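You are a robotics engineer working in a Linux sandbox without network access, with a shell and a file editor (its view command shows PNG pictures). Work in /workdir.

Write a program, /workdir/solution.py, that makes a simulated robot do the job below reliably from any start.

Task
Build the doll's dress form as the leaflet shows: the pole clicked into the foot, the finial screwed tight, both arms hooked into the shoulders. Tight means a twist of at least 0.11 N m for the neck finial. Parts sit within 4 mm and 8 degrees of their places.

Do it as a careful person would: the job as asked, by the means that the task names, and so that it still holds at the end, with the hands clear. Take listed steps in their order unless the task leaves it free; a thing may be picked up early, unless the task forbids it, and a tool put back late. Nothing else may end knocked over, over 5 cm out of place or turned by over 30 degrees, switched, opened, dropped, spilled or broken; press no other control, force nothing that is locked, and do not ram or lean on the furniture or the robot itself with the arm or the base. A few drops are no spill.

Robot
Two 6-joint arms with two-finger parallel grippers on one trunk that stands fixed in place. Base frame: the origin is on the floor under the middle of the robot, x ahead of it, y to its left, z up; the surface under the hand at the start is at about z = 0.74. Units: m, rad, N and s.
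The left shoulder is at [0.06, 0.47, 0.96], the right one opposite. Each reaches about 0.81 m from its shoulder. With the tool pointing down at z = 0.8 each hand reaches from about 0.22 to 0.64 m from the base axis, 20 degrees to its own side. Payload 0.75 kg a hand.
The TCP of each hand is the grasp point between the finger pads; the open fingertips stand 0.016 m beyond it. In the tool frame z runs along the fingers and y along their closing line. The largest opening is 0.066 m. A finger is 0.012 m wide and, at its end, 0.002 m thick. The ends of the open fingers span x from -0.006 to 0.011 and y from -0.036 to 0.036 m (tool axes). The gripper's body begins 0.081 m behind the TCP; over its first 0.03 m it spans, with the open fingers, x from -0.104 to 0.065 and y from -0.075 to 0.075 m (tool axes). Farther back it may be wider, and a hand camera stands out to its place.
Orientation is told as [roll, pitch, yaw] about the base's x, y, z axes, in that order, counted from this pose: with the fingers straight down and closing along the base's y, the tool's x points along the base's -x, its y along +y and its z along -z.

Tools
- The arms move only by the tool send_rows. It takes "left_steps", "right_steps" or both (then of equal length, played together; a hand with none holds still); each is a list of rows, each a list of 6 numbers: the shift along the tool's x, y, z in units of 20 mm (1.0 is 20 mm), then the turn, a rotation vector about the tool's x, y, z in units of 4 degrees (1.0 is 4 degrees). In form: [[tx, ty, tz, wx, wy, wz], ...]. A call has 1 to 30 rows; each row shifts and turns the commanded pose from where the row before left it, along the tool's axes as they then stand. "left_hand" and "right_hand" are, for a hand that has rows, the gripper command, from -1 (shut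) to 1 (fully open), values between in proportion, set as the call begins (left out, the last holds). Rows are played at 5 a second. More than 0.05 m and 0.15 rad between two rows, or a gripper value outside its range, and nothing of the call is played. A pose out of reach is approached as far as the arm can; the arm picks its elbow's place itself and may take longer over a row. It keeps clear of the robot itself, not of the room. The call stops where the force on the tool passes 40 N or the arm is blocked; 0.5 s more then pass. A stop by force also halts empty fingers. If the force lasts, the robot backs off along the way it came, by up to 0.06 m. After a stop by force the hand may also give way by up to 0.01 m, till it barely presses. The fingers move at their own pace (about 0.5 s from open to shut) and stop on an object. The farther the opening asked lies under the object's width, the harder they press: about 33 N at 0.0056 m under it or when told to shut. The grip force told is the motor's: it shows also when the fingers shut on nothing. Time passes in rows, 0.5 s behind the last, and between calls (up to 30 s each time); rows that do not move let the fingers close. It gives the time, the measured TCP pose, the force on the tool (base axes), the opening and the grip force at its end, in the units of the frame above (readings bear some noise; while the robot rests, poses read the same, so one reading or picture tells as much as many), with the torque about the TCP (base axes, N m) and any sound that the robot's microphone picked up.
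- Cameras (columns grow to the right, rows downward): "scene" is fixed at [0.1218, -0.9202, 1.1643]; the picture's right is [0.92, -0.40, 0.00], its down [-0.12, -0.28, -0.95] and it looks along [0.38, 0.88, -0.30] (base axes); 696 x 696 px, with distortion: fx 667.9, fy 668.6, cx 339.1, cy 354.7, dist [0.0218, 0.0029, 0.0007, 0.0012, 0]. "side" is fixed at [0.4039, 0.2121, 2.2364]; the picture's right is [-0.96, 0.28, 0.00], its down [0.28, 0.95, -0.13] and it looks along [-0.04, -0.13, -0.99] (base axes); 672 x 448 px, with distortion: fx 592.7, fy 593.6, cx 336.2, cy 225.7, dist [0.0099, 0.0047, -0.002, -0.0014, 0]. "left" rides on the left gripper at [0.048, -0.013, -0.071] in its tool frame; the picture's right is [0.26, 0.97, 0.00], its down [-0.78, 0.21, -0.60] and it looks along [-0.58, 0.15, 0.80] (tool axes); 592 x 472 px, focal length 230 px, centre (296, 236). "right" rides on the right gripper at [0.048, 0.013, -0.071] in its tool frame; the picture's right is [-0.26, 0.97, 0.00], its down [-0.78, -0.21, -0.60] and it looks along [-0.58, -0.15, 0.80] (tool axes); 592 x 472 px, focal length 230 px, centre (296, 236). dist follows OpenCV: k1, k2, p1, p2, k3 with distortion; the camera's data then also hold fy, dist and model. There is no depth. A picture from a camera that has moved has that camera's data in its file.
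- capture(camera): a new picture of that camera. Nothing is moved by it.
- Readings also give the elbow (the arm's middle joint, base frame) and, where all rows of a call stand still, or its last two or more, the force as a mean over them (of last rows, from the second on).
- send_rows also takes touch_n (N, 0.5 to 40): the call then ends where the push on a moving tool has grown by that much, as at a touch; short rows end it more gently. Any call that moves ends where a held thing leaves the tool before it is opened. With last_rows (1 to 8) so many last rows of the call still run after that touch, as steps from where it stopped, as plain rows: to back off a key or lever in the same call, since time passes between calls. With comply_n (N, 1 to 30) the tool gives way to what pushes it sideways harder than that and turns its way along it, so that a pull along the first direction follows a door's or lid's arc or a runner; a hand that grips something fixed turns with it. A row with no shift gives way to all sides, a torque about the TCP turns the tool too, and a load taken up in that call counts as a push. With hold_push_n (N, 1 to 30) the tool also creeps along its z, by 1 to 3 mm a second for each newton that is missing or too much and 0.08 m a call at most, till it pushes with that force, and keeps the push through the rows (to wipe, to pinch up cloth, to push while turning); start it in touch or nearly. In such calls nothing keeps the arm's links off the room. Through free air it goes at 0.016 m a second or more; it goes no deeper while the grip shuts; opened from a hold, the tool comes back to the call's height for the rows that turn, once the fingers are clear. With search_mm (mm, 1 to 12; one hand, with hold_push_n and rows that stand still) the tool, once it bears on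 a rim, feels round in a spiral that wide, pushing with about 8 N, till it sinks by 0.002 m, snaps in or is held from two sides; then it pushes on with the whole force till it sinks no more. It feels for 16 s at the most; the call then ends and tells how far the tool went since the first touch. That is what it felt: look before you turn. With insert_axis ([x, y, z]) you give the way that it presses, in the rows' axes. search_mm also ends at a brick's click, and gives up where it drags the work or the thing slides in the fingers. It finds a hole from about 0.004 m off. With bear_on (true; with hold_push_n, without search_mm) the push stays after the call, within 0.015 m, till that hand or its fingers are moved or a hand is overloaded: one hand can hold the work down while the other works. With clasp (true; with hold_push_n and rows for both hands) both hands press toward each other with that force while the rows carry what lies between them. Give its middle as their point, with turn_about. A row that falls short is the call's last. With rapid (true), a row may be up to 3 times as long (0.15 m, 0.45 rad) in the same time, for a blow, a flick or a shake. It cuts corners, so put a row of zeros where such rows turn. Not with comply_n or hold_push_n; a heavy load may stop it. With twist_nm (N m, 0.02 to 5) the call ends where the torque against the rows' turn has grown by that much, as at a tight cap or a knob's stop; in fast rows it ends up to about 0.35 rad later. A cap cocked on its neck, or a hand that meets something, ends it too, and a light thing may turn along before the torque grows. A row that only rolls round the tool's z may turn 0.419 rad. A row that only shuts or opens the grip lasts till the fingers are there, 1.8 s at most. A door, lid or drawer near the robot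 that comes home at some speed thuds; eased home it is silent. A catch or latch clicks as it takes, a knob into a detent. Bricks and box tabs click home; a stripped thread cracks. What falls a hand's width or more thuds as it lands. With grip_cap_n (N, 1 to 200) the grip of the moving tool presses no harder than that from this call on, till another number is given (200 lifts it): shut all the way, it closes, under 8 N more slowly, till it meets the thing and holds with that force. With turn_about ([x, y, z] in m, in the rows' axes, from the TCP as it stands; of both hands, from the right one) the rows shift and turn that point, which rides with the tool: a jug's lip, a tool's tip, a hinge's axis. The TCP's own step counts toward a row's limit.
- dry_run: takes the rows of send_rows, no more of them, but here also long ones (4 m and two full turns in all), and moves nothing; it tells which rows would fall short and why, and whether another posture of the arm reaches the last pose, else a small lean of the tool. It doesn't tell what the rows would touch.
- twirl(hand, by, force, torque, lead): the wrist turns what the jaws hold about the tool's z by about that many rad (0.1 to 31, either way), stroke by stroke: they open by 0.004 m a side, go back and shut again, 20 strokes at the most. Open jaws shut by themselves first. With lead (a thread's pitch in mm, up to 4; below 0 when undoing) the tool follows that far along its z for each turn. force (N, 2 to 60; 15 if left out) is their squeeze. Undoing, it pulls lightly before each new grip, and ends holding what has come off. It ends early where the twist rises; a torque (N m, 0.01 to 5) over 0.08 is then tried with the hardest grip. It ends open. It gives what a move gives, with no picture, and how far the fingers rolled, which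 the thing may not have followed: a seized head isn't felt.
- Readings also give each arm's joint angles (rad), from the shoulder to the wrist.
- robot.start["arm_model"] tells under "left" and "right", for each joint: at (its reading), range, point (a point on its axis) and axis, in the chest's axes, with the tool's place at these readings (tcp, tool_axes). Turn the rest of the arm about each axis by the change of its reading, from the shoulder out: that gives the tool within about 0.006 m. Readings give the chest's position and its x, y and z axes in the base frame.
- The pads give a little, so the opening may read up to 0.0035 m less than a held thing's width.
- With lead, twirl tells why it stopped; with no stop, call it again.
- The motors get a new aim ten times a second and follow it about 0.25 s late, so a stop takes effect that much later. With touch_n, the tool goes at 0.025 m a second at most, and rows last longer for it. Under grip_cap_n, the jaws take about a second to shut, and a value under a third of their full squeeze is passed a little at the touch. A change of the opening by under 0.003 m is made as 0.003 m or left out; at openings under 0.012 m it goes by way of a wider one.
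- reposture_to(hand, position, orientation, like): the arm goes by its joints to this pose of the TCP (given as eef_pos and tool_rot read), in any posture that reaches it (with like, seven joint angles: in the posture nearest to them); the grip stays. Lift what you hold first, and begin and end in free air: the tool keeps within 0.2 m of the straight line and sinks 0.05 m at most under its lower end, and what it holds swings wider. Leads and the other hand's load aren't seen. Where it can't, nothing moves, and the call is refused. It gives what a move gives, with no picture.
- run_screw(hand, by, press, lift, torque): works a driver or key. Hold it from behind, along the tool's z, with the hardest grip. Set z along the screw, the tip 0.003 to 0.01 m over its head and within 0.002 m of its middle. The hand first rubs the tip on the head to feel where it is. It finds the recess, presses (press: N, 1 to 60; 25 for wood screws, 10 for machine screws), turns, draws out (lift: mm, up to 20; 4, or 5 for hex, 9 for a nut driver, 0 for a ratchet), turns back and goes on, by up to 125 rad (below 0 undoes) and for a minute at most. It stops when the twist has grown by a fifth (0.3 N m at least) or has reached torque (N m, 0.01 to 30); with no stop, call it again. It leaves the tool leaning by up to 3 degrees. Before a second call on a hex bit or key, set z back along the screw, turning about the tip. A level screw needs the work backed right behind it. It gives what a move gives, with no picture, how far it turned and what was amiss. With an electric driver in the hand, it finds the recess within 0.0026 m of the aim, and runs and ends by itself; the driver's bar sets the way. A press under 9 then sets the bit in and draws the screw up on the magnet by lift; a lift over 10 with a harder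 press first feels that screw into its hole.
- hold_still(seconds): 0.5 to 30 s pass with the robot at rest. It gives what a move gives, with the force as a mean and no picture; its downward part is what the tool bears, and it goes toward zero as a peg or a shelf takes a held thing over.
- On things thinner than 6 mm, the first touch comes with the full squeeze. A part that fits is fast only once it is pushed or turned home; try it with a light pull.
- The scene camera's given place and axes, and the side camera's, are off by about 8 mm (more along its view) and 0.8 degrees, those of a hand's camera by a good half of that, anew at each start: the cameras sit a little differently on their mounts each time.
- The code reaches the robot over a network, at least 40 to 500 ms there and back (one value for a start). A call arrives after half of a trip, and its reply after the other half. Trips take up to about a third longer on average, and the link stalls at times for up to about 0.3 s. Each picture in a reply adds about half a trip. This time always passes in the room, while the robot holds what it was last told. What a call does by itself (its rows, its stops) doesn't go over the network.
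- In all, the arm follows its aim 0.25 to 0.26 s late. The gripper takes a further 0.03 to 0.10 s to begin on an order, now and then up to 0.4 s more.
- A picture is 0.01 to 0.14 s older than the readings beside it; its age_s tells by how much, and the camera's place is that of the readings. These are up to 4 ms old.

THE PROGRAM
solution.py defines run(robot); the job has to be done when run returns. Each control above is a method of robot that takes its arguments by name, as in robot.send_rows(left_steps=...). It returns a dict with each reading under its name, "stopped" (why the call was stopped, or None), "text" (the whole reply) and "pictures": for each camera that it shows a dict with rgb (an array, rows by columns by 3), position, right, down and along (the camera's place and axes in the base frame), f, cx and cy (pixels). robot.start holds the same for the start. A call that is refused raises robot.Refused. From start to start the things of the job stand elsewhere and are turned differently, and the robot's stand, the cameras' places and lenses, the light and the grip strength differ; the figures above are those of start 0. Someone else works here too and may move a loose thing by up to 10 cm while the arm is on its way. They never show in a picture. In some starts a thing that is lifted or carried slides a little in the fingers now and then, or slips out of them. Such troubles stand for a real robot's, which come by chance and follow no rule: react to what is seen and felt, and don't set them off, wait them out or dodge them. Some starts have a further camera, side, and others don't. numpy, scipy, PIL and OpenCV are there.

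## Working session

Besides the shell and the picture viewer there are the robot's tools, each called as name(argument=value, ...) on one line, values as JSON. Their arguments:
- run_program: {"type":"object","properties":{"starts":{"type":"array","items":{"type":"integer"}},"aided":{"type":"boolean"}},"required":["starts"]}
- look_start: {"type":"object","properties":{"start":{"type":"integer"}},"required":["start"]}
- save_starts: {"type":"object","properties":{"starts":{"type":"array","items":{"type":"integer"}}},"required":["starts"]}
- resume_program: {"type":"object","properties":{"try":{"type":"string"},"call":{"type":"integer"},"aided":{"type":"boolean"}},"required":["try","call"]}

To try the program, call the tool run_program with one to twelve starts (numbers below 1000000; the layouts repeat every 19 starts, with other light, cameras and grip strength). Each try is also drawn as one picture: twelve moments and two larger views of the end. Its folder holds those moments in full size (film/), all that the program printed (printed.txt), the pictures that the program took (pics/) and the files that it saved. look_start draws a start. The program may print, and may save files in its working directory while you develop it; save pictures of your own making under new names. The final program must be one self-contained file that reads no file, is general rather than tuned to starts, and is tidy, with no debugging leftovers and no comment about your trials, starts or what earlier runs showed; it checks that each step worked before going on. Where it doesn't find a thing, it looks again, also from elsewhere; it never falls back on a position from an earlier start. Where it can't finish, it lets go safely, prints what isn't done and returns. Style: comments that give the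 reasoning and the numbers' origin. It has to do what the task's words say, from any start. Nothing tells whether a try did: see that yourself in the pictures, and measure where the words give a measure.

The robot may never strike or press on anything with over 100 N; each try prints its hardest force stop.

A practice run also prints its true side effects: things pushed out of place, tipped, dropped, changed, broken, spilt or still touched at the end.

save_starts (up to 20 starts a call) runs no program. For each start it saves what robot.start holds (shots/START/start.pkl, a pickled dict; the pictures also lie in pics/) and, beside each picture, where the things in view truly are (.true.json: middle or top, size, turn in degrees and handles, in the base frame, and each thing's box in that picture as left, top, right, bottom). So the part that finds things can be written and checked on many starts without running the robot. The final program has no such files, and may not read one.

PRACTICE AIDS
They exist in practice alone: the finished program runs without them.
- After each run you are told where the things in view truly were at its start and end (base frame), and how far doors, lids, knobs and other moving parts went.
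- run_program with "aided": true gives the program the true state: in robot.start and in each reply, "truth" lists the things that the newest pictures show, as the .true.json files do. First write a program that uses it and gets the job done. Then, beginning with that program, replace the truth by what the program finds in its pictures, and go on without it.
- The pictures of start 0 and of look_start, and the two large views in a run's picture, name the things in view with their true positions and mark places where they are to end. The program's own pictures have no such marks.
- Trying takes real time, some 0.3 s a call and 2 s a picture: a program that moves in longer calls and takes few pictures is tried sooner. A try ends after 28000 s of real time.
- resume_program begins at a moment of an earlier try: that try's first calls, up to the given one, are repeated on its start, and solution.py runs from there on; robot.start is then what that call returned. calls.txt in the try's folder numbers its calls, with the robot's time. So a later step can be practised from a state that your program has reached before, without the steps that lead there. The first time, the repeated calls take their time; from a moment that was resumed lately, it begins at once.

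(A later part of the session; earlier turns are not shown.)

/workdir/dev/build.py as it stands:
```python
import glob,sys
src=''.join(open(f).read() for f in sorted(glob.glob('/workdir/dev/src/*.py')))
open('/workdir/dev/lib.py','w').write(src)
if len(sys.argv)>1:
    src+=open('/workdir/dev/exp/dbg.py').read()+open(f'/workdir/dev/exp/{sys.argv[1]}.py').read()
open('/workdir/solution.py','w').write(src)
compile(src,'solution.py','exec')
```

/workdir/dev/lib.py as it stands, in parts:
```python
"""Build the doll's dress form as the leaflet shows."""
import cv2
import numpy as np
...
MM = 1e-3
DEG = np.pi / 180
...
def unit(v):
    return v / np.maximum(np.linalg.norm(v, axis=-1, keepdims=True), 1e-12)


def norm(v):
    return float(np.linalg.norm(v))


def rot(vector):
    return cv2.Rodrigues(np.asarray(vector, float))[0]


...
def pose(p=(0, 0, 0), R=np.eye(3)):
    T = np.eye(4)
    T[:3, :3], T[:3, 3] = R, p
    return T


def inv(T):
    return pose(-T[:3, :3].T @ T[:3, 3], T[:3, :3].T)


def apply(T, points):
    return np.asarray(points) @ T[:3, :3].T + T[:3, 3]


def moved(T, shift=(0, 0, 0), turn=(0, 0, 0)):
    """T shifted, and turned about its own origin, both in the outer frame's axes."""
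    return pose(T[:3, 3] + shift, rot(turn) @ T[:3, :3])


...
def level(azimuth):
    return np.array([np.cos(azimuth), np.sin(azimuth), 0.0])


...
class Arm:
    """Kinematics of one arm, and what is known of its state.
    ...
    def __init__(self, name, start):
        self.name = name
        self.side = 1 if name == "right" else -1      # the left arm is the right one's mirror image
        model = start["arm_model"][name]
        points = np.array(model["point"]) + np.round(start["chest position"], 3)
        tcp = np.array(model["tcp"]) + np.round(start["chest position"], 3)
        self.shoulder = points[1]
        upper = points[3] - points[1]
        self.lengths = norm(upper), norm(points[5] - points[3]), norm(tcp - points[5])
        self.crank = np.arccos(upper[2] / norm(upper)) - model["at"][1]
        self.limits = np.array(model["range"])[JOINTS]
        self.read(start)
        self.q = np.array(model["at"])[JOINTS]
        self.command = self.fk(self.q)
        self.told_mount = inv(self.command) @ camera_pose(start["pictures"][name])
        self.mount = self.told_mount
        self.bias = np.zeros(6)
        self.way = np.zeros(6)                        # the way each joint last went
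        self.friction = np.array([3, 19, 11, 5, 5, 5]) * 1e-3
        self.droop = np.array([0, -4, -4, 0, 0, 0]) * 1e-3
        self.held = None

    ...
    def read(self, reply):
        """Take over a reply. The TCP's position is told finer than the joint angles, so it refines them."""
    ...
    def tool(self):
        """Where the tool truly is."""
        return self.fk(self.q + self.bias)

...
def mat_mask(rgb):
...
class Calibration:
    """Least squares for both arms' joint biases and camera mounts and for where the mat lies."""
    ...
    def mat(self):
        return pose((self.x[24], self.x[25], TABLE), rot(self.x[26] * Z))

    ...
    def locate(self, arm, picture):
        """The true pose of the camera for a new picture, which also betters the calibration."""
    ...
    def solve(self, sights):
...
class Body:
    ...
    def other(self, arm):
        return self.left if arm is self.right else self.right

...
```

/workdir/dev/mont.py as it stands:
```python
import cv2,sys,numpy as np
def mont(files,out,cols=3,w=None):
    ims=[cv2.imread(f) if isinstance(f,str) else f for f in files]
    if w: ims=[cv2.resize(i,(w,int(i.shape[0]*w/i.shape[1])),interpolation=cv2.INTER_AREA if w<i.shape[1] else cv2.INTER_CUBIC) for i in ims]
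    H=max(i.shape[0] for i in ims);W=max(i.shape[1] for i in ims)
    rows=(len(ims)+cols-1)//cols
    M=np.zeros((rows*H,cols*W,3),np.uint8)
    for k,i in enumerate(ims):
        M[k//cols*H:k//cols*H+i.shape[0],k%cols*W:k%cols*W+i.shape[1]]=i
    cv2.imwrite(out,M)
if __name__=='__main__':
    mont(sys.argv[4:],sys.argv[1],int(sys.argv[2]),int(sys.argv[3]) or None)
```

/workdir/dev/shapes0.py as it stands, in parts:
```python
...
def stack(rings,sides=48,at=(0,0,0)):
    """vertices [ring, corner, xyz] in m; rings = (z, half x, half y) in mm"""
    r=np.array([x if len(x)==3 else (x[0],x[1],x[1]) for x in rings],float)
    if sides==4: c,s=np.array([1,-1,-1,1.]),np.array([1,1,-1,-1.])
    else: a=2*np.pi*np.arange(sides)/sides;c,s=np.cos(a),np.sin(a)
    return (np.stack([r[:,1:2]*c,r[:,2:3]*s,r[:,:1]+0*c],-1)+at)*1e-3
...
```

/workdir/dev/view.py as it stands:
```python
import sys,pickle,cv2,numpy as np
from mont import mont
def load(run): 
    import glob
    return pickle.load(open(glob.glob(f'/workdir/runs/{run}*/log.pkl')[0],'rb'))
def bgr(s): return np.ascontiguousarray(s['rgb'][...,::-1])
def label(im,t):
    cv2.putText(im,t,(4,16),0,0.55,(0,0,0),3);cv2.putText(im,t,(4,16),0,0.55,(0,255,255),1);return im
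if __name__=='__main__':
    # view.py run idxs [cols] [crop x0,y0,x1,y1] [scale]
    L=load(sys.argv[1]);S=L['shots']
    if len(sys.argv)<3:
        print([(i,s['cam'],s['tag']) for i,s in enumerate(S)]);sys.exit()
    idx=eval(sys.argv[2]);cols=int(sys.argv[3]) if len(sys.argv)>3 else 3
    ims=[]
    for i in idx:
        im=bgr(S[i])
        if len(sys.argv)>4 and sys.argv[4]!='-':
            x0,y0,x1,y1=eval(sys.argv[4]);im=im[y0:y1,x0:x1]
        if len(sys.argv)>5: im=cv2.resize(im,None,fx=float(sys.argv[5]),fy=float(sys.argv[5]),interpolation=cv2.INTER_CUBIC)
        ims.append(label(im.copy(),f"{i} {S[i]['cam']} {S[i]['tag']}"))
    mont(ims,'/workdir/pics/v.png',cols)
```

View /workdir/pics/v.png

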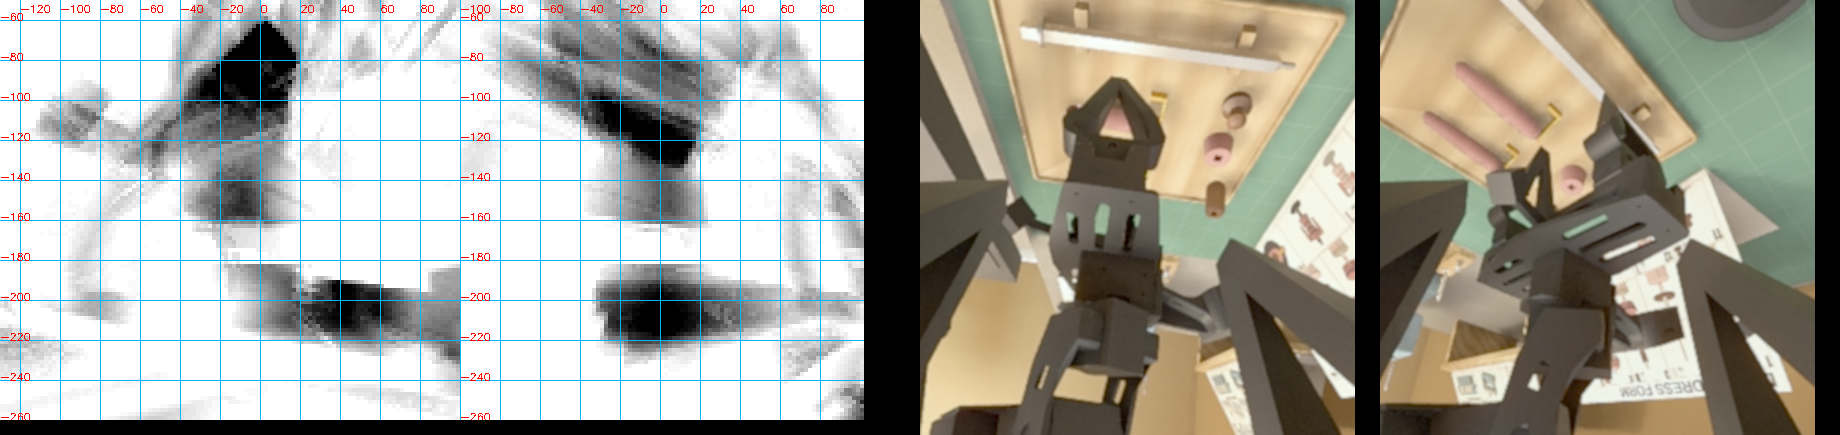

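```bash
cd /workdir/dev; cat > fing.py <<'E'
from view import *
from lib import *
from scipy.optimize import minimize
np.set_printoptions(precision=1,suppress=True,linewidth=200)
L=load('008');S=L['shots']
def dark(s):
    im=cv2.GaussianBlur(s['rgb'].astype(np.float32),(0,0),.6);mx=im.max(2);mn=im.min(2)
    return (mx<42)|((mx<100)&(mx-mn<0.2*mx+4))
def secs(p):
    return np.array([[[x,y,z] for x,y in((x0,y0),(x1,y0),(x1,y1),(x0,y1))] for z,x0,x1,y0,y1 in p.reshape(-1,5)])
def mask(s,h,p):
    C=L['arms'][h]['mount'] if h==s['cam'] else inv(s['tool'][h])@s['T']
    m=np.zeros((472,592),np.uint8)
    for sg in(1,-1):
        V=(secs(p)*1e-3+[0,s['gap'][h]/2,0])*[1,sg,1];c=apply(inv(C),V);uv=c[...,:2]/np.maximum(c[...,2:],2e-3)*s['f']+[s['cx'],s['cy']]
        for i in range(len(V)-1): cv2.fillConvexPoly(m,cv2.convexHull(np.round(np.clip(uv[i:i+2].reshape(-1,2),-3e3,3e3)*8).astype(np.int32)),1,8,3)
    return m>0
own=[i for i,s in enumerate(S) if s['cam']!='scene' and i in(0,1,3,7,8,10,15,17,18,21,23,24,26,27,28)]
D={}
for i in own:
    d=dark(S[i]).astype(np.uint8);n,l,st,_=cv2.connectedComponentsWithStats(1-d)
    f=d.copy()
    for k in range(1,n):
        if st[k,4]<6000 and st[k,1]>215 and S[i]['gap'][S[i]['cam']]>.02 and abs(st[k,0]+st[k,2]/2-296)>45: f[l==k]=1
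    D[i]=f>0
oth={i:dark(S[i]) for i in(14,16,19,20,22,25)}
p0=np.array([16,-1,6,0,2, -30,-17,22,1,20, -45,-22,26,1,30, -81,-22,26,2,36.])
def loss(p):
    e=0
    for i in own:
        m=mask(S[i],S[i]['cam'],p);w=np.clip(1.5-np.hypot(*(np.mgrid[:472,:592]-np.array([220,296])[:,None,None]))/150,.15,1) if 'w' not in G else G['w'];G['w']=w
        e+=(w*(m&~D[i])).sum()+(w*(~m&D[i]))[150:].sum()
    for i in oth: e+=1.5*(mask(S[i],'right',p)&~oth[i]).sum()
    return e+10*((p-p0)**2).sum()
G={};p=p0.copy();best=loss(p)
for st in(3,1.5,1.5,.7):
    for k in range(len(p)):
        for d in(st,-st):
            while True:
                q=p.copy();q[k]+=d;l=loss(q)
                if l<best: p,best=q,l
                else: break
print(p.reshape(-1,5),best)
ims=[]
for i,h in((8,'left'),(24,'right'),(17,'right'),(25,'right'),(20,'right'),(16,'right')):
    im=(255*(bgr(S[i])/255.)**.6).astype(np.uint8);m=mask(S[i],h,p).astype(np.uint8);im[(m-cv2.erode(m,np.ones((3,3))))>0]=(255,0,255)
    ims.append(im if h==S[i]['cam'] else cv2.resize(im[60:296,160:456],None,fx=2,fy=2))
mont(ims,'../pics/v.png',3,500)
E
python3 fing.py
```

```text
[[ 14.4  -3.2   4.5   1.5   1.3]
 [-39.8 -16.1  21.3   4.   23. ]
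 [-45.8 -22.   26.    6.2  27.7]
 [-76.5 -16.   17.7   8.   25.5]] 134561.70233236992
```

View /workdir/pics/v.png

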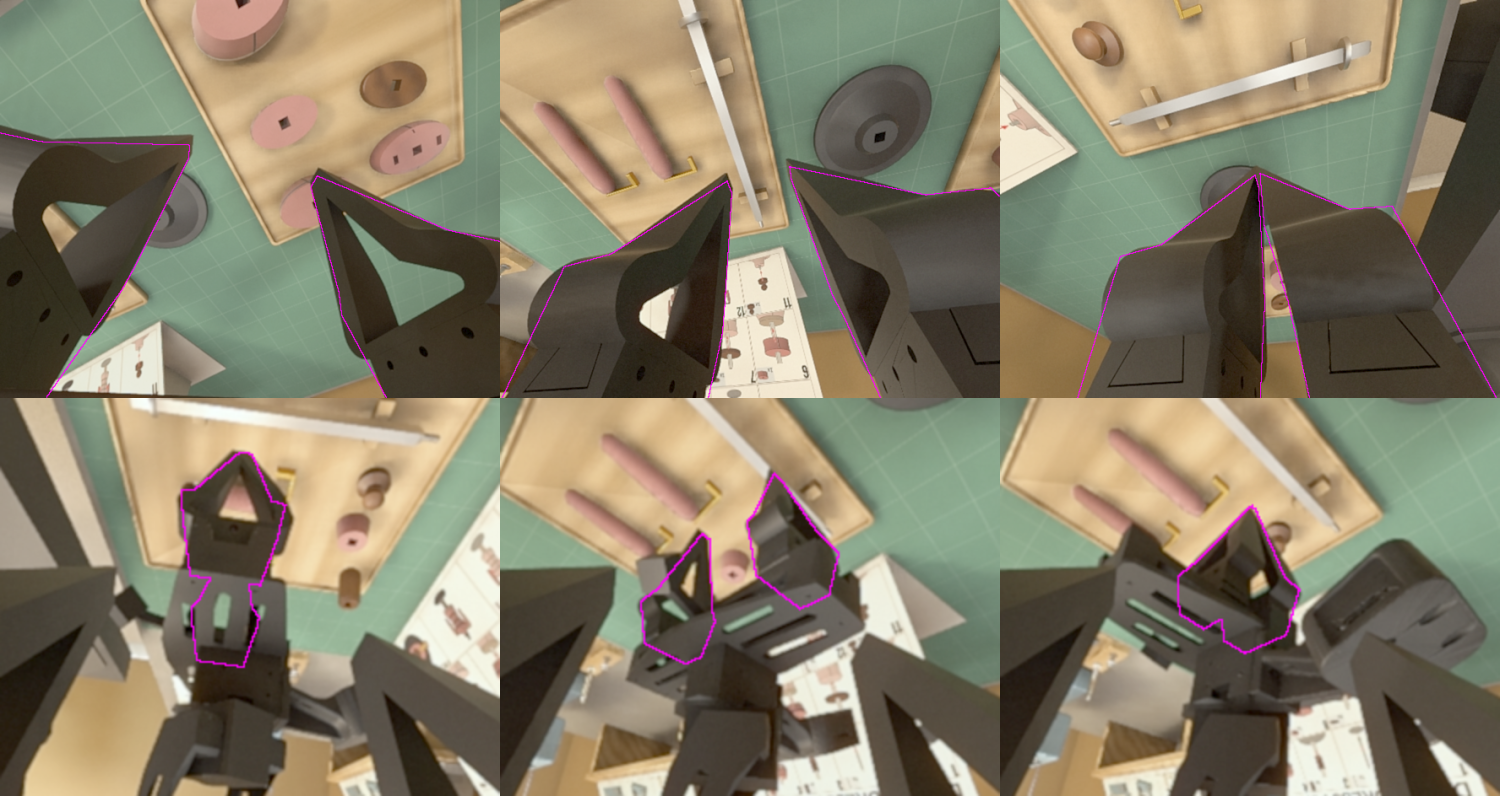

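```bash
cd /workdir/dev; cat > col.py <<'E'
from view import *
from lib import *
import json
np.set_printoptions(precision=2,suppress=True,linewidth=200)
acc={}
for s in range(19):
    st=pickle.load(open(f'../shots/{s}/start.pkl','rb'));arms=[Arm(h,st) for h in('left','right')];cal=Calibration(arms)
    th=json.load(open(f'../shots/{s}/pics/000_side.true.json'))['things']
    for a in arms:
        p=st['pictures'][a.name];T=cal.locate(a,p);im=np.log(cv2.GaussianBlur(p['rgb'].astype(np.float32),(0,0),.8)+4)
        m=cv2.erode(mat_mask(p['rgb']),np.ones((9,9)))>0;ref=np.median(im[m],0)
        f=lambda c:np.array([c[0]-c[1],c[1]-c[2],c[1]])
        acc.setdefault('mat(abs)',[]).append(f(ref))
        for t in th:
            c=np.array(t['centre']);n=t['name'];y=t['yaw']*DEG
            P={'dress form foot':c+[.035,0,0],'pole sleeve':c,'neck finial':c+[0,0,.008],'padded arm':c+[0,-.012,.008],'square pole':c+[0,0,.005],'neck block':c}.get(n,c+[0,0,t['size'][2]/2]+.02*level(y))
            if 'tray' in n: P=c+[-.12,-.11*np.sign(-c[1]),0]
            if n=='leaflet': continue
            q=apply(inv(T),P);u,v=(q[:2]/q[2]*p['f']+[p['cx'],p['cy']]).round().astype(int)
            if 5<u<587 and 5<v<(172 if abs(u-296)>50 else 400): acc.setdefault(n,[]).append(f(im[v,u]-ref))
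for n,v in acc.items(): v=np.array(v);print('%-20s %2d'%(n,len(v)),np.median(v,0),'p10',np.percentile(v,10,0),'p90',np.percentile(v,90,0))
E
python3 col.py
```

```text
mat(abs)             38 [-0.24  0.28  4.85] p10 [-0.28  0.25  4.73] p90 [-0.2   0.31  4.97]
dress form foot      15 [ 0.37 -0.18 -0.64] p10 [ 0.35 -0.18 -0.96] p90 [ 0.39 -0.16 -0.42]
waist disc           21 [ 0.75  0.21 -0.59] p10 [ 0.67  0.12 -0.83] p90 [ 0.81  0.32 -0.31]
waist block          33 [ 0.74 -0.12 -0.03] p10 [ 0.68 -0.14 -0.18] p90 [ 0.77 -0.1   0.14]
chest block          20 [ 0.72 -0.13  0.01] p10 [ 0.69 -0.14 -0.09] p90 [ 0.77 -0.12  0.15]
form block tray      16 [0.54 0.19 0.2 ] p10 [0.5  0.15 0.11] p90 [0.56 0.21 0.35]
neck block           12 [ 0.71 -0.13  0.13] p10 [ 0.62 -0.15 -0.1 ] p90 [ 0.76 -0.11  0.23]
padded arm           22 [ 0.77 -0.11  0.01] p10 [ 0.63 -0.13 -0.11] p90 [ 0.78 -0.09  0.15]
square pole          28 [ 0.31 -0.18  0.52] p10 [ 0.26 -0.24  0.29] p90 [0.51 0.12 0.71]
neck finial          20 [ 0.68  0.13 -0.13] p10 [ 0.63  0.08 -0.27] p90 [0.73 0.27 0.06]
form fittings tray   15 [0.54 0.16 0.3 ] p10 [0.51 0.13 0.22] p90 [0.56 0.19 0.4 ]
hip block            23 [ 0.75 -0.12  0.02] p10 [ 0.67 -0.13 -0.28] p90 [ 0.79 -0.09  0.1 ]
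pole sleeve           5 [ 0.8   0.4  -0.75] p10 [ 0.78  0.38 -0.88] p90 [ 0.81  0.41 -0.61]
shoulder block       13 [ 0.76 -0.11 -0.24] p10 [ 0.71 -0.14 -0.43] p90 [ 0.84 -0.08  0.01]
```

```bash
cd /workdir/dev; cat > src/d_shape.py <<'E'


# ---------------------------------------------------------------------------
# Shapes. A solid is a convex body: 18 rows (nx, ny, nz, d) with n . p <= d inside.

def rings(*profile, sides=48, at=(0, 0, 0)):
    """Vertices [ring, corner] of a round or oval body from (z, radius) or (z, half x, half y), in mm."""
    z, a, b = np.array([(ring[0], ring[1], ring[-1]) for ring in profile], float).T[..., None]
    angle = 2 * np.pi * (np.arange(sides) + 0.5) / sides
    grow = np.sqrt(2) if sides == 4 else 1
    return (np.stack([grow * a * np.cos(angle), grow * b * np.sin(angle), z + 0 * angle], -1) + at) * MM


def boxes(*profile):
    """Vertices of a square-cornered body from (z, x from, x to, y from, y to), in mm."""
    return np.array([[(x1, y1, z), (x0, y1, z), (x0, y0, z), (x1, y0, z)] for z, x0, x1, y0, y1 in profile]) * MM


def side_normals(V):
    W = np.roll(V, -1, 1)
    return unit(np.cross(W[1:] - V[:-1], V[1:] - W[:-1]))


def solids_of(V):
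    V = V[:, ::max(1, V.shape[1] // 16)]
    N = side_normals(V)
    return np.array([np.r_[np.resize(np.c_[n, (n * low).sum(1)], (16, 4)), [[0, 0, -1, -low[0, 2]], [0, 0, 1, high[0, 2]]]]
                     for n, low, high in zip(N, V[:-1], V[1:])])


def carried(T, solids):
    n = solids[..., :3] @ T[:3, :3].T
    return np.concatenate([n, solids[..., 3:] + n @ T[:3, 3:]], -1)


def distance(solids, points):
    """A lower bound on each point's distance from the nearest solid; negative inside."""
    return (solids[..., :3] @ points.T - solids[..., 3:]).max(1).min(0)


def hidden(solids, eye, points):
    """Which points the solids hide from the eye. They are shrunk a little, so none hides its own outline."""
    start = solids[..., :3] @ points.T - solids[..., 3:] + 0.3 * MM
    change = solids[..., :3] @ eye[:, None] - solids[..., 3:] + 0.3 * MM - start
    crossing = -start / np.where(np.abs(change) < 1e-12, 1e-12, change)
    enter, leave = np.where(change < 0, crossing, 0).max(1), np.where(change >= 0, crossing, 1).min(1)
    return (np.minimum(leave, 1) > np.maximum(enter, 0)).any(0)


class Shape:
    """Edges (two ends, two face normals), solids and surface points of a rigid thing."""

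    def __init__(self, bodies=(), holes=(), parts=()):
        edges, solids, points = [], [], []
        for V in bodies:
            W, N = np.roll(V, -1, 1), side_normals(V)
            cap = np.tile(Z, (1, V.shape[1], 1))
            faces = np.concatenate([-cap, N, cap])
            edges += [np.stack([V, W, faces[:-1], faces[1:]], 2), np.stack([V[:-1], V[1:], np.roll(N, 1, 1), N], 2)]
            solids.append(solids_of(V))
            for low, high in zip(V[:-1], V[1:]):
                points += list(np.linspace(low, high, 2 + int((high - low)[0, 2] / (12 * MM)))[:, ::max(1, len(low) // 16)])
        for V in holes:                                  # outlines on a top face; the normals make them sharp
            edges.append(np.stack([V, np.roll(V, -1, 1), Z + 0 * V, 0.5 * Z + 0 * V], 2))
        for shape, T in parts:
            edges.append(np.concatenate([apply(T, shape.edges[:, :2]), shape.edges[:, 2:] @ T[:3, :3].T], 1))
            solids.append(carried(T, shape.solids))
            points.append(apply(T, shape.points))
        self.edges = np.concatenate([e.reshape(-1, 4, 3) for e in edges])
        self.solids, self.points = np.concatenate(solids), np.concatenate(points)
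        self.sharp = (self.edges[:, 2] * self.edges[:, 3]).sum(1) < 0.85

    def outline(self, eye, step, limit=300):
        """Points that show as edges from the eye, about `step` rad apart, and the edges' directions."""
        A, B, one, two = self.edges.transpose(1, 0, 2)
        sight = eye - (A + B) / 2
        one, two = (one * unit(sight)).sum(1), (two * unit(sight)).sum(1)
        shown = ((one > 0) != (two > 0)) | (self.sharp & (np.minimum(one, two) > 0.08))
        A, along, sight = A[shown], (B - A)[shown], sight[shown]
        span = np.linalg.norm(np.cross(along, sight), axis=1) / (sight ** 2).sum(1)
        ends = np.r_[0, np.cumsum(span)]
        step = max(step, ends[-1] / limit)
        at = np.arange(step / 2, ends[-1], step)
        k = np.searchsorted(ends, at) - 1
        points = A[k] + along[k] * ((at - ends[k]) / span[k])[:, None]
        seen = ~hidden(self.solids, eye, points)
        return points[seen], unit(along[k][seen])


# The gripper in the tool frame: the task's figures, filled in from pictures of one hand taken by the other.
FINGER = boxes((-81, -17, 19, 7, 28), (-46, -23, 26.5, 4, 29), (-40, -19, 23, 3, 24), (16.5, -4, 5.5, 0, 2.5))
HAND = [boxes((-112, -23, 25, -75, 75), (-81, -23, 25, -75, 75)),            # the fingers' rail
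        boxes((-230, -28, 28, -32, 32), (-112, -28, 28, -32, 32)),           # the wrist
        boxes((-140, -112, -25, -34, 34), (-108, -118, -60, -34, 34), (-81, -102, -90, -34, 34)),   # a bracket
        boxes((-100, 25, 65, -28, 28), (-66, 38, 62, -28, 28))]              # the camera
MIRROR = np.diag([1.0, -1, 1, 1])


def finger_poses(gap):
    return pose(gap / 2 * Y), MIRROR @ pose(gap / 2 * Y)


@functools.lru_cache(256)
def hand_shape(gap_mm):
    finger = Shape([FINGER])
    return Shape(HAND, parts=[(finger, T) for T in finger_poses(gap_mm * MM)])
E
cat > src/f_vision.py <<'E'


# ---------------------------------------------------------------------------
# Seeing things

# Colours as log(R/G), log(G/B) and log(G), each less the mat's, which takes out the light and the camera's cast.
COLOURS = {"mat": (0, 0, 0), "tray": (.54, .17, .22), "pink": (.75, -.11, -.1), "brown": (.76, .24, -.55),
           "iron": (.37, -.18, -.65), "chrome": (.31, -.18, .5), "brass": (.6, .9, 0), "black": (.35, -.05, -1.6)}


def log_colour(rgb):
    r, g, b = np.moveaxis(np.log(rgb + 4), -1, 0)
    return np.stack([r - g, g - b, g], -1)


def sample(image, uv):
    uv = uv.astype(np.float32)
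    return cv2.remap(image, uv[..., 0], uv[..., 1], cv2.INTER_LINEAR, borderMode=cv2.BORDER_REPLICATE)


class View:
    """A hand camera's picture with its true pose, and where both hands were."""

    def __init__(self, picture, camera, owner, arms):
        self.camera, self.f, self.centre = camera, picture["f"], np.array([picture["cx"], picture["cy"]])
        self.rgb = cv2.GaussianBlur(picture["rgb"].astype(np.float32), (0, 0), 0.7)
        mat = mat_mask(picture["rgb"]) > 0
        if mat.mean() > 0.1 or owner.mat_colour is None:
            owner.mat_colour = np.median(log_colour(self.rgb[mat][::20]), 0) if mat.any() else np.zeros(3)
        self.mat_colour = owner.mat_colour
        self.tools = {arm: arm.tool for arm in arms}
        self.tools[owner] = camera @ inv(owner.mount)
        self.solids = np.concatenate([carried(self.tools[arm], hand_shape(round(arm.gap / MM)).solids[
            (-6 if arm is owner else 0):]) for arm in arms])
        fingers = np.zeros(mat.shape, np.uint8)
        for T in finger_poses(owner.gap):
            uv = self.project(apply(self.tools[owner] @ T, FINGER))
            for i in range(len(uv) - 1):
                cv2.fillConvexPoly(fingers, cv2.convexHull(uv[i:i + 2].reshape(-1, 2).astype(np.int32)), 1)
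        fingers[[0, -1]] = fingers[:, [0, -1]] = 1
        self.margin = cv2.distanceTransform(1 - fingers, cv2.DIST_L2, 3)     # pixels to a finger or the border

    def project(self, points):
        c = apply(inv(self.camera), points)
        return self.centre + self.f * c[..., :2] / np.maximum(c[..., 2:], 2 * MM)

    def likeness(self, rgb, colour):
        """How likely (0 to 1) each of these pixels is of the named colour rather than one of the others."""
        away = (log_colour(rgb) - self.mat_colour)[..., None, :] - np.array(list(COLOURS.values()))
        odds = (1 + ((away / (0.07, 0.1, 0.35)) ** 2).sum(-1) / 4) ** -3
        return odds[..., list(COLOURS).index(colour)] / (odds.sum(-1) + 2e-3)

    def contrast(self, uv, normal, reach):
        """Edge strength across each point's edge, at half-pixel steps from -reach to reach."""
        across = np.arange(-reach - 0.5, reach + 0.6, 0.5)[:, None] * normal[:, None]
        strips = [sample(self.rgb, (uv + k * normal @ [[0, 1], [-1, 0]])[:, None] + across) for k in (-1.5, 0, 1.5)]
        mean = sum(strips) / 3
        step = np.linalg.norm(mean[:, 2:] - mean[:, :-2], axis=-1)
        slant = np.linalg.norm(strips[2] - strips[0], axis=-1)[:, 1:-1] / 3
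        return step, np.maximum(step - slant, 0) / (0.02 * mean[:, 1:-1].mean(-1) + 2)


def edge_points(shape, T, view, solids, pivot):
    """The shape's visible edge points in a view, their normals, and how each moves along its normal with T."""
    eye = apply(inv(T), view.camera[:3, 3])
    points, along = shape.outline(eye, 3 / view.f)
    uv = view.project(apply(T, points))
    margin = sample(view.margin, uv[None])[0] if len(uv) else np.zeros(0)
    keep = (uv > 3).all(1) & (uv < np.array(view.rgb.shape[1::-1]) - 4).all(1) & ((margin > 3) | (margin == 0))
    keep[keep] = ~hidden(np.r_[view.solids, solids], view.camera[:3, 3], apply(T, points[keep]))
    points, along, uv = points[keep], along[keep], uv[keep]
    R = (inv(view.camera) @ T)[:3, :3]
    plane = np.cross(points - eye, along)                # through the eye and the edge
    plane /= np.linalg.norm((plane @ R.T)[:, :2], axis=1, keepdims=True) + 1e-12
    gain = view.f / ((points - eye) @ R[2])
    return uv, (plane @ R.T)[:, :2], np.c_[plane, np.cross(points - pivot, plane)] * gain[:, None]


def nudged(T, step, pivot):
    return T @ moved(pose(pivot), step[:3], step[3:]) @ pose(-pivot)


NO_SOLIDS = np.zeros((0, 18, 4))


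def fit(shape, T, views, spread, pivot=np.zeros(3), held_by=None, solids=NO_SOLIDS):
    """The pose near T that lays the shape's edges on the pictures', and the share of them that is borne out.

    `spread` is how far T may be off: shifts along and turns about the shape's own axes at `pivot`.
    With `held_by`, T is in that hand's tool frame. `solids` may stand in the way.
    """
    spread, start, total = np.array(spread, float), T, np.zeros(6)
    random = np.random.default_rng(0)
    for stage in ("wide", "wide", 2, 1.5, 1.5):
        found = [(view, *edge_points(shape, view.tools[held_by] @ T if held_by else T, view, solids, pivot))
                 for view in views]
        found = [f for f in found if len(f[1])]
        if sum(len(f[1]) for f in found) < 15:
            return start, 0.0
        J = np.concatenate([f[3] for f in found]) * spread           # pixels per standard deviation
        rows, z = np.arange(len(J)), total / spread
        width = 1 if T is start else 0.3
        reach = stage if stage != "wide" else int(np.clip(3 * width * np.linalg.norm(J, axis=1).mean(), 3, 40))
        step, strength = map(np.concatenate, zip(*(view.contrast(uv, n, reach) for view, uv, n, _ in found)))
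        strength = (strength ** 2 / (strength ** 2 + 4)).astype(np.float32)
        if stage == "wide":
            # Try many poses at once and close in on the best, so that no single wrong edge can catch the fit.
            crest = strength * (step >= cv2.dilate(step, np.ones((1, 5))))
            crest = cv2.distanceTransform((crest < 0.3).astype(np.uint8).reshape(1, -1), cv2.DIST_L1, 3).reshape(step.shape) / 2
            mean, cov = np.zeros(6), np.eye(6) * (1.3 * width) ** 2
            for soft in np.geomspace(max(reach / 8, 1), 0.8, 5):
                tries = mean + np.r_[np.zeros((1, 6)), random.standard_normal((500, 6))] @ np.linalg.cholesky(cov).T
                at = np.clip(np.rint(2 * (tries @ J.T + reach)), 0, 4 * reach).astype(int)
                score = (1 / (1 + (crest / soft) ** 2))[rows, at].mean(1) - 0.004 * ((z + tries) ** 2).sum(1)
                best = tries[np.argsort(-score)[:25]]
                mean, cov = (best[0] + best.mean(0)) / 2, 1.3 * np.cov(best.T) + 1e-6 * np.eye(6)
            change = best[0]
        else:
            at = np.arange(-reach, reach + 0.1, 0.5)
            peak = (step[:, 1:-1] >= step[:, 2:]) & (step[:, 1:-1] > step[:, :-2])
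            k = (peak * step[:, 1:-1] * np.exp(-(at[1:-1] / reach) ** 2)).argmax(1) + 1
            a, b, c = step[rows, k - 1], step[rows, k], step[rows, k + 1]
            miss = at[k] + 0.25 * (a - c) / np.minimum(a - 2 * b + c, -1e-6) * peak[rows, k - 1]
            sure, change = strength[rows, k] * peak[rows, k - 1], np.zeros(6)
            for _ in range(4):
                w = sure / (1 + ((miss - J @ change) / 0.7) ** 2)
                change = np.linalg.solve((J.T * w) @ J + 2 * np.eye(6), (J.T * w) @ miss - 2 * z)
        total += change * spread
        T = nudged(start, total, pivot)
    return T, float(np.mean((sure > 0.25) & (np.abs(miss - J @ change) < 1)))
E
sed -i 's/^import cv2$/import functools\n\nimport cv2/' src/a_head.py
sed -i 's/^        self.held = None$/        self.held = None\n        self.mat_colour = None/' src/b_arm.py
python3 build.py
cat > vz.py <<'E'
from view import *
from lib import *
import copy,time
np.set_printoptions(precision=2,suppress=True,linewidth=200)
def views_of(run):
    """rebuild Views from a dev log, with the final calibration"""
    L=load(run);st=L['start'];arms=[Arm(h,st) for h in('left','right')];A={a.name:a for a in arms};V={}
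    cal=Calibration(arms)
    old='read' in L['shots'][0]
    if old or 1:
        for a in arms:
            if 'pictures' in st: cal.locate(a,st['pictures'][a.name])
    def setq(s):
        for a in arms:
            if old: a.read(s['read'])
            else: a.q=s['q'][a.name];a.gap=s['gap'][a.name]
    if old:
        for s in L['shots']:
            if s['cam'] in A: setq(s);cal.locate(A[s['cam']],s)
    else:
        for a in arms: a.bias,a.mount=L['arms'][a.name]['bias'],L['arms'][a.name]['mount']
    for i,s in enumerate(L['shots']):
        if s['cam'] in A:
            setq(s);a=A[s['cam']]
            if old: T=cal.locate(a,s)
            else: T=s['T'] if s['n']>40 or 'keepT' in L else a.tool@a.mount
            V[i]=View(s,T,a,arms);V[i].raw=s['rgb'];V[i].tag=s['tag'];V[i].i=i;V[i].truth=s.get('truth')
    return V,A,L
def overlay(view,items,size=400,pad=1.25,text='',gamma=.8):
    q=[edge_points(sh,T,view,NO_SOLIDS,np.zeros(3))[0] for sh,T in items];a=np.concatenate(q)
    if len(a)==0: a=np.array([[0,0],[592,472.]])
    c=(a.min(0)+a.max(0))/2;z=size/max(np.ptp(a,axis=0).max()*pad,40)
    im=cv2.warpAffine((255*(view.raw[...,::-1]/255.)**gamma).astype(np.uint8),np.c_[np.eye(2)*z,size/2-z*c],(size,size),flags=cv2.INTER_CUBIC)
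    for u,col in zip(q,[(255,255,0),(0,255,0),(255,0,255),(0,255,255)]*9):
        for p in (u-c)*z+size/2: cv2.circle(im,(int(p[0]*8),int(p[1]*8)),7,col,-1,16,3)
    return label(im,f'{getattr(view,"i","")} {text}')
E
cat > dims2.py <<'E'
from vz import *
from scipy.optimize import least_squares
def hole(z,a,b=None,x=0): return rings((z,a/2,(b or a)/2),sides=4,at=(x,0,0))
Rz=lambda d:rot([0,0,d*DEG])
M={
 'foot':(lambda r0,z1,r2,z2,r3,z3,r4,H,w:Shape([rings((0,r0),(z1,r0),(z2,r2),(z3,r3),(H,r4))],[hole(H,w)]),[62,5,50,9,22,19,17,28,10.4],(.43,.06,.74),Rz(-90),[23,24,25,26,27,28,0,11]),
 'hip':(lambda a0,b0,z1,a1,b1,z2,a2,b2,a3,b3,H,w:Shape([rings((0,a0,b0),(z1,a1,b1),(z2,a2,b2),(H,a3,b3))],[hole(H,w)]),[43,24.3,17,46,28.7,29,42.5,26.5,37,23.2,46,10.5],(.3,.245,.745),Rz(-90),[25,26,27,32,11,13]),
 'waist':(lambda a,b,H,w:Shape([rings((0,a,b),(H,a,b))],[hole(H,w)]),[36,22.5,28,10.5],(.4,.245,.745),Rz(-90),[25,26,27,28,30,31,11,13]),
 'chest':(lambda a0,b0,z1,a1,b1,a3,b3,H,w:Shape([rings((0,a0,b0),(z1,a1,b1),(H,a3,b3))],[hole(H,w)]),[37,23,28,46,29,46,29,36,10.5],(.5,.245,.745),Rz(-90),[25,26,27,28,30,31,11,13]),
 'disc':(lambda a,b,H,w:Shape([rings((0,a,b),(H,a,b))],[hole(H,w)]),[36.5,23,9,10.5],(.421,.375,.745),Rz(-115),[25,29,31,32]),
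 'shoulder':(lambda a0,b0,z1,a1,b1,a3,b3,H,w,sx,sa,sb:Shape([rings((0,a0,b0),(z1,a1,b1),(H,a3,b3))],[hole(H,w),hole(H,sa,sb,sx),hole(H,sa,sb,-sx)]),[46,29,12,46,29,41,24,20,10.5,27,6,11],(.5,.38,.745),Rz(-90),[25,27,29,30,31,32]),
 'neck':(lambda r0,r1,H,w:Shape([rings((0,r0),(H,r1))],[hole(H,w)]),[19,16,24,10.5],(.5,-.21,.745),Rz(-90),[0,1,4,6,7,8,9,10,11,12]),
 'sleeve':(lambda r0,z1,r1,H,w:Shape([rings((0,r1),(H-z1,r0),(z1,r0),(H,r1))],[hole(H,w)]),[14.3,46,11.9,50,10.5],(.475,-.251,.745),Rz(90),[9,10,12]),
 'finial':(lambda r0,z1,z2,r2,zc,rb:Shape([rings((0,r0),(z1,r0),(z2,r2)),rings(*[(zc-rb*np.cos(a),rb*np.sin(a)) for a in np.linspace(0.5,np.pi-0.1,9)],sides=16)]),[16,8,13,6,21.5,10.5],(.5,-.15,.745),Rz(-90),[0,1,3,4,7,8,11,12]),
 'pole':(lambda w,c0,l0,zc,tc,rc,zt,l1,c1,rs,L:Shape([rings((0,w/2-c0),(l0,w/2),(zt-l1,w/2),(zt,w/2-c1),sides=4),rings((zc,rc),(zc+tc,rc)),rings((zt,rs),(L,rs),sides=16)]),[10,1.5,3.3,19,4,12,244,3.3,1.5,2.5,258],(.273,-.09,.762),rot([0,np.pi/2,0]),[0,1,3,4,6,7,12,9]),
 'arm':(lambda r0,z1,r1,z2,r2,z3,r3,z4,r4,H,x0,x1,hw,tl,tt,tw,zt:Shape([rings((0,r0),(z1,r1),(z2,r2),(z3,r3),(z4,r4),(H,r4*.6),sides=32),boxes((H,x0,x1,-hw,hw),(zt,x0,x1,-hw,hw)),boxes((H-tl,x1-tt,x1,-tw,tw),(H,x1-tt,x1,-tw,tw))]),[3,5,7,50,9.7,97,10.6,106,9,112,-5,36,5,14,3.5,5,115],(.3075,-.2705,.754),rot([0,88*DEG,0])@Rz(90),[9,10,12,3,1]),
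}
def points(sh,idx):
    e,t=idx;return sh.edges[e,0]+(sh.edges[e,1]-sh.edges[e,0])*t[:,None]
def fitdims(name,views,mk,x0,T,lying=False,wide=(3e-3,3e-3,1e-4,1e-4,1e-4,.05),prior=2,solids=NO_SOLIDS):
    x0=np.array(x0,float);x=np.r_[np.zeros(6),x0];T,sup=fit(mk(*x0),T,views,wide)
    P_=lambda x:nudged(T,np.r_[x[:3]*MM,x[3:6]*DEG],np.zeros(3))
    for reach in(4,3,3,2,2,1.5):
        sh=mk(*x[6:]);W=P_(x);obs=[]
        for v in views:
            eye=apply(inv(W),v.camera[:3,3]);P,al=sh.outline(eye,2/v.f,500);uv=v.project(apply(W,P))
            ok=(sample(v.margin,uv[None])[0]>4)&~hidden(np.r_[v.solids,solids],v.camera[:3,3],apply(W,P));P,al,uv=P[ok],al[ok],uv[ok]
            if len(P)<5: continue
            n=unit(v.project(apply(W,P+1e-4*al))-uv)@[[0,1],[-1,0]]
            A=sh.edges[:,0];D=sh.edges[:,1]-A;t=np.clip(((P[:,None]-A)*D).sum(2)/((D*D).sum(1)+1e-18),0,1);e=np.linalg.norm(A+t[...,None]*D-P[:,None],axis=2).argmin(1);t=t[np.arange(len(e)),e]
            st,sg=v.contrast(uv,n,reach);at=np.arange(-reach,reach+.1,.5);pk=(st[:,1:-1]>=st[:,2:])&(st[:,1:-1]>st[:,:-2]);k=(pk*st[:,1:-1]*np.exp(-(at[1:-1]/reach)**2)).argmax(1)+1;r=np.arange(len(k))
            a,b,c=st[r,k-1],st[r,k],st[r,k+1];d=at[k]+.25*(a-c)/np.minimum(a-2*b+c,-1e-6)*pk[r,k-1];w=sg[r,k]**2/(sg[r,k]**2+4)*pk[r,k-1]
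            obs.append((v,(e,t),uv+d[:,None]*n,n,np.sqrt(w)))
        def res(x):
            sh=mk(*x[6:]);W=P_(x)
            return np.concatenate([((v.project(apply(W,points(sh,i)))-uv)*n).sum(1)*w for v,i,uv,n,w in obs]+[(x-np.r_[np.zeros(6),x0])/np.r_[(3,3,3,2,2,2) if lying else (3,3,.3,.01,.01,3),[prior]*len(x0)]*.5])
        x=least_squares(res,x,loss='cauchy',f_scale=max(.4,reach/4),max_nfev=6).x
    sh=mk(*x[6:]);W=P_(x)
    print(name,(W[:3,3]*1e3).round(1),'sup %.2f->%.2f'%(sup,fit(sh,W,views,np.array(wide)/3)[1]),' '.join('%s=%.1f'%kv for kv in zip(mk.__code__.co_varnames,x[6:])))
    return [overlay(o[0],[(sh,W)],text=name) for o in sorted(obs,key=lambda o:-len(o[2]))]
if __name__=='__main__':
    V,A,L=views_of('004');ims=[]
    for n in sys.argv[2:] or M:
        mk,x0,p,R,idx=M[n];ly=n in('pole','arm')
        ims+=fitdims(n,[V[i] for i in idx],mk,x0,pose(p,R),ly,*([(2e-3,2e-3,3e-3,.02,.02,.05)] if ly else []))[:int(sys.argv[1])]
    mont(ims,'../pics/v.png',4)
E
time python3 dims2.py 1
```

```text
foot [430.4  61.4 741.6] sup 0.73->0.91 r0=61.7 z1=5.3 r2=50.0 z2=9.0 r3=21.9 z3=18.4 r4=17.1 H=26.2 w=10.2
hip [300.3 246.2 745.2] sup 0.84->0.85 a0=42.8 b0=24.2 z1=18.3 a1=45.8 b1=28.8 z2=27.5 a2=43.9 b2=27.9 a3=36.9 b3=23.3 H=45.8 w=10.2
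waist [400.2 246.3 745.1] sup 0.93->0.93 a=36.0 b=22.7 H=27.8 w=10.3
chest [500.2 246.5 745.1] sup 0.97->0.97 a0=37.2 b0=23.3 z1=31.0 a1=46.3 b1=29.3 a3=45.9 b3=29.1 H=35.9 w=10.3
disc [420.8 376.6 745.9] sup 0.82->0.86 a=36.4 b=22.9 H=7.4 w=10.8
shoulder [499.9 381.8 744.9] sup 0.43->0.64 a0=46.1 b0=28.9 z1=7.6 a1=46.5 b1=29.3 a3=42.2 b3=25.2 H=20.0 w=10.5 sx=26.0 sa=5.5 sb=11.5
neck [ 501.3 -208.6  744.8] sup 0.92->0.93 r0=18.9 r1=16.0 H=24.1 w=10.6
sleeve [ 476.4 -249.4  745.2] sup 0.87->0.89 r0=14.1 z1=46.3 r1=11.9 H=50.2 w=10.4
finial [ 501.1 -148.6  745.8] sup 0.70->0.84 r0=15.9 z1=7.9 z2=13.0 r2=6.0 zc=21.8 rb=11.0
pole [273.8 -89.4 762.2] sup 0.92->0.93 w=10.1 c0=1.4 l0=3.6 zc=19.2 tc=3.8 rc=11.6 zt=244.1 l1=5.0 c1=2.3 rs=3.0 L=256.4Traceback (most recent call last):
  File "/workdir/dev/dims2.py", line 45, in <module>
    ims+=fitdims(n,[V[i] for i in idx],mk,x0,pose(p,R),ly,*([(2e-3,2e-3,3e-3,.02,.02,.05)] if ly else []))[:int(sys.argv[1])]
         ~~~~~~~^^^^^^^^^^^^^^^^^^^^^^^^^^^^^^^^^^^^^^^^^^^^^^^^^^^^^^^^^^^^^^^^^^^^^^^^^^^^^^^^^^^^^^^^^^
  File "/workdir/dev/dims2.py", line 37, in fitdims
    x=least_squares(res,x,loss='cauchy',f_scale=max(.4,reach/4),max_nfev=6).x
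      ~~~~~~~~~~~~~^^^^^^^^^^^^^^^^^^^^^^^^^^^^^^^^^^^^^^^^^^^^^^^^^^^^^^^^
    return func(*args, **kwargs)
    result = trf(vector_fun.fun, vector_fun.jac, x0, f0, J0, lb, ub, ftol, xtol,
                 gtol, max_nfev, x_scale, loss_function, tr_solver,
                 tr_options.copy(), verbose, callback=callback_wrapped)
    return trf_no_bounds(
        fun, jac, x0, f0, J0, ftol, xtol, gtol, max_nfev, x_scale,
        loss_function, tr_solver, tr_options, verbose, callback=callback)
    f_new = fun(x_new)
    self._update_fun()
    ~~~~~~~~~~~~~~~~^^
    self.f = self.fun_wrapped(xp_copy(self.x))
             ~~~~~~~~~~~~~~~~^^^^^^^^^^^^^^^^^
    return np.atleast_1d(self.fun(x))
                         ~~~~~~~~^^^
    return self.f(x, *self.args, **self.kwargs)
           ~~~~~~^^^^^^^^^^^^^^^^^^^^^^^^^^^^^^
  File "/workdir/dev/dims2.py", line 35, in res
    sh=mk(*x[6:]);W=P_(x)
  File "/workdir/dev/dims2.py", line 16, in <lambda>
    'arm':(lambda r0,z1,r1,z2,r2,z3,r3,z4,r4,H,x0,x1,hw,tl,tt,tw,zt:Shape([rings((0,r0),(z1,r1),(z2,r2),(z3,r3),(z4,r4),(H,r4*.6),sides=32),boxes((H,x0,x1,-hw,hw),(zt,x0,x1,-hw,hw)),boxes((H-tl,x1-tt,x1,-tw,tw),(H,x1-tt,x1,-tw,tw))]),[3,5,7,50,9.7,97,10.6,106,9,112,-5,36,5,14,3.5,5,115],(.3075,-.2705,.754),rot([0,88*DEG,0])@Rz(90),[9,10,12,3,1]),
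                                                                    ~~~~~^^^^^^^^^^^^^^^^^^^^^^^^^^^^^^^^^^^^^^^^^^^^^^^^^^^^^^^^^^^^^^^^^^^^^^^^^^^^^^^^^^^^^^^^^^^^^^^^^^^^^^^^^^^^^^^^^^^^^^^^^^^^^^^^^^^^^^^^^^^^^^^^^^^^^^^^^^^^^^^^
  File "/workdir/dev/lib.py", line 413, in __init__
    points += list(np.linspace(low, high, 2 + int((high - low)[0, 2] / (12 * MM)))[:, ::max(1, len(low) // 16)])
                   ~~~~~~~~~~~^^^^^^^^^^^^^^^^^^^^^^^^^^^^^^^^^^^^^^^^^^^^^^^^^^^^
    raise ValueError(
        f"Number of samples, {num}, must be non-negative."
    )
ValueError: Number of samples, -15, must be non-negative.

real	0m15.816s
user	0m23.424s
sys	0m0.883s
```

View /workdir/pics/v.png

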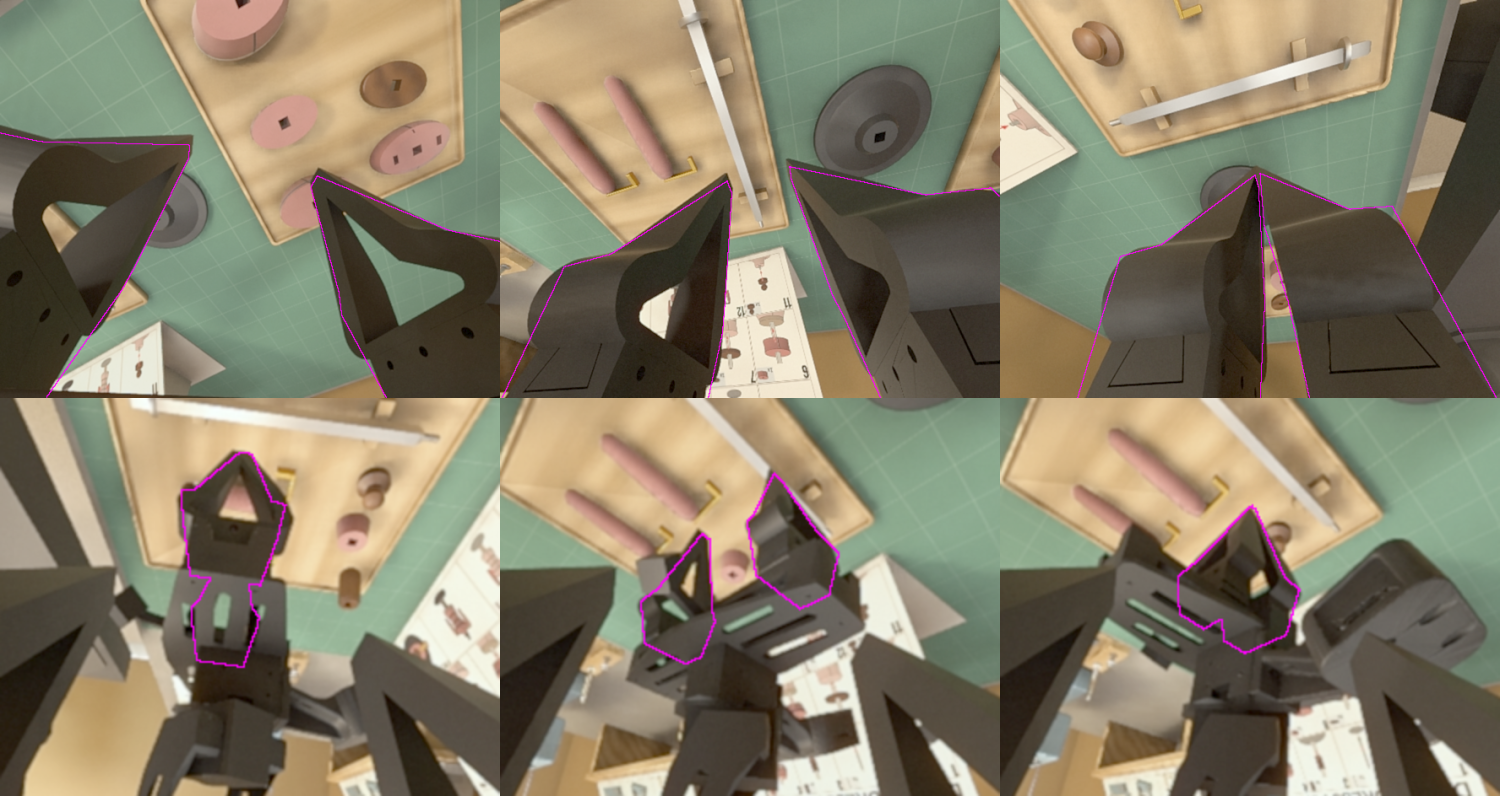

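```bash
cd /workdir/dev; sed -i 's/2 + int((high - low)\[0, 2\] \/ (12 \* MM))/2 + int(abs(high - low)[0, 2] \/ (12 * MM))/' src/d_shape.py; python3 build.py; sed -i 's/(3,3,.3,.01,.01,3)/(3,3,.01,.01,.01,3)/; s/x=least_squares(res,x,loss=.cauchy.,f_scale=max(.4,reach\/4),max_nfev=6).x/x=least_squares(res,x,loss="cauchy",f_scale=max(.4,reach\/4),max_nfev=6,bounds=(np.r_[[-9]*6,x0-4],np.r_[[9]*6,x0+4])).x/' dims2.py; python3 dims2.py 4 arm shoulder foot
```

```text
arm [ 308.6 -271.9  754.1] sup 0.53->0.74 r0=1.7 z1=5.2 r1=6.2 z2=49.4 r2=9.4 z3=99.6 r3=10.4 z4=110.0 r4=6.0 H=113.1 x0=-3.9 x1=34.8 hw=1.0 tl=16.4 tt=0.2 tw=9.0 zt=115.4
shoulder [499.8 381.8 745. ] sup 0.43->0.63 a0=46.2 b0=28.9 z1=8.0 a1=46.4 b1=29.3 a3=42.2 b3=25.2 H=20.0 w=10.5 sx=26.0 sa=5.5 sb=11.5
foot [430.4  61.4 741.6] sup 0.73->0.91 r0=61.7 z1=5.3 r2=50.0 z2=9.0 r3=21.9 z3=18.4 r4=17.1 H=26.2 w=10.2
```

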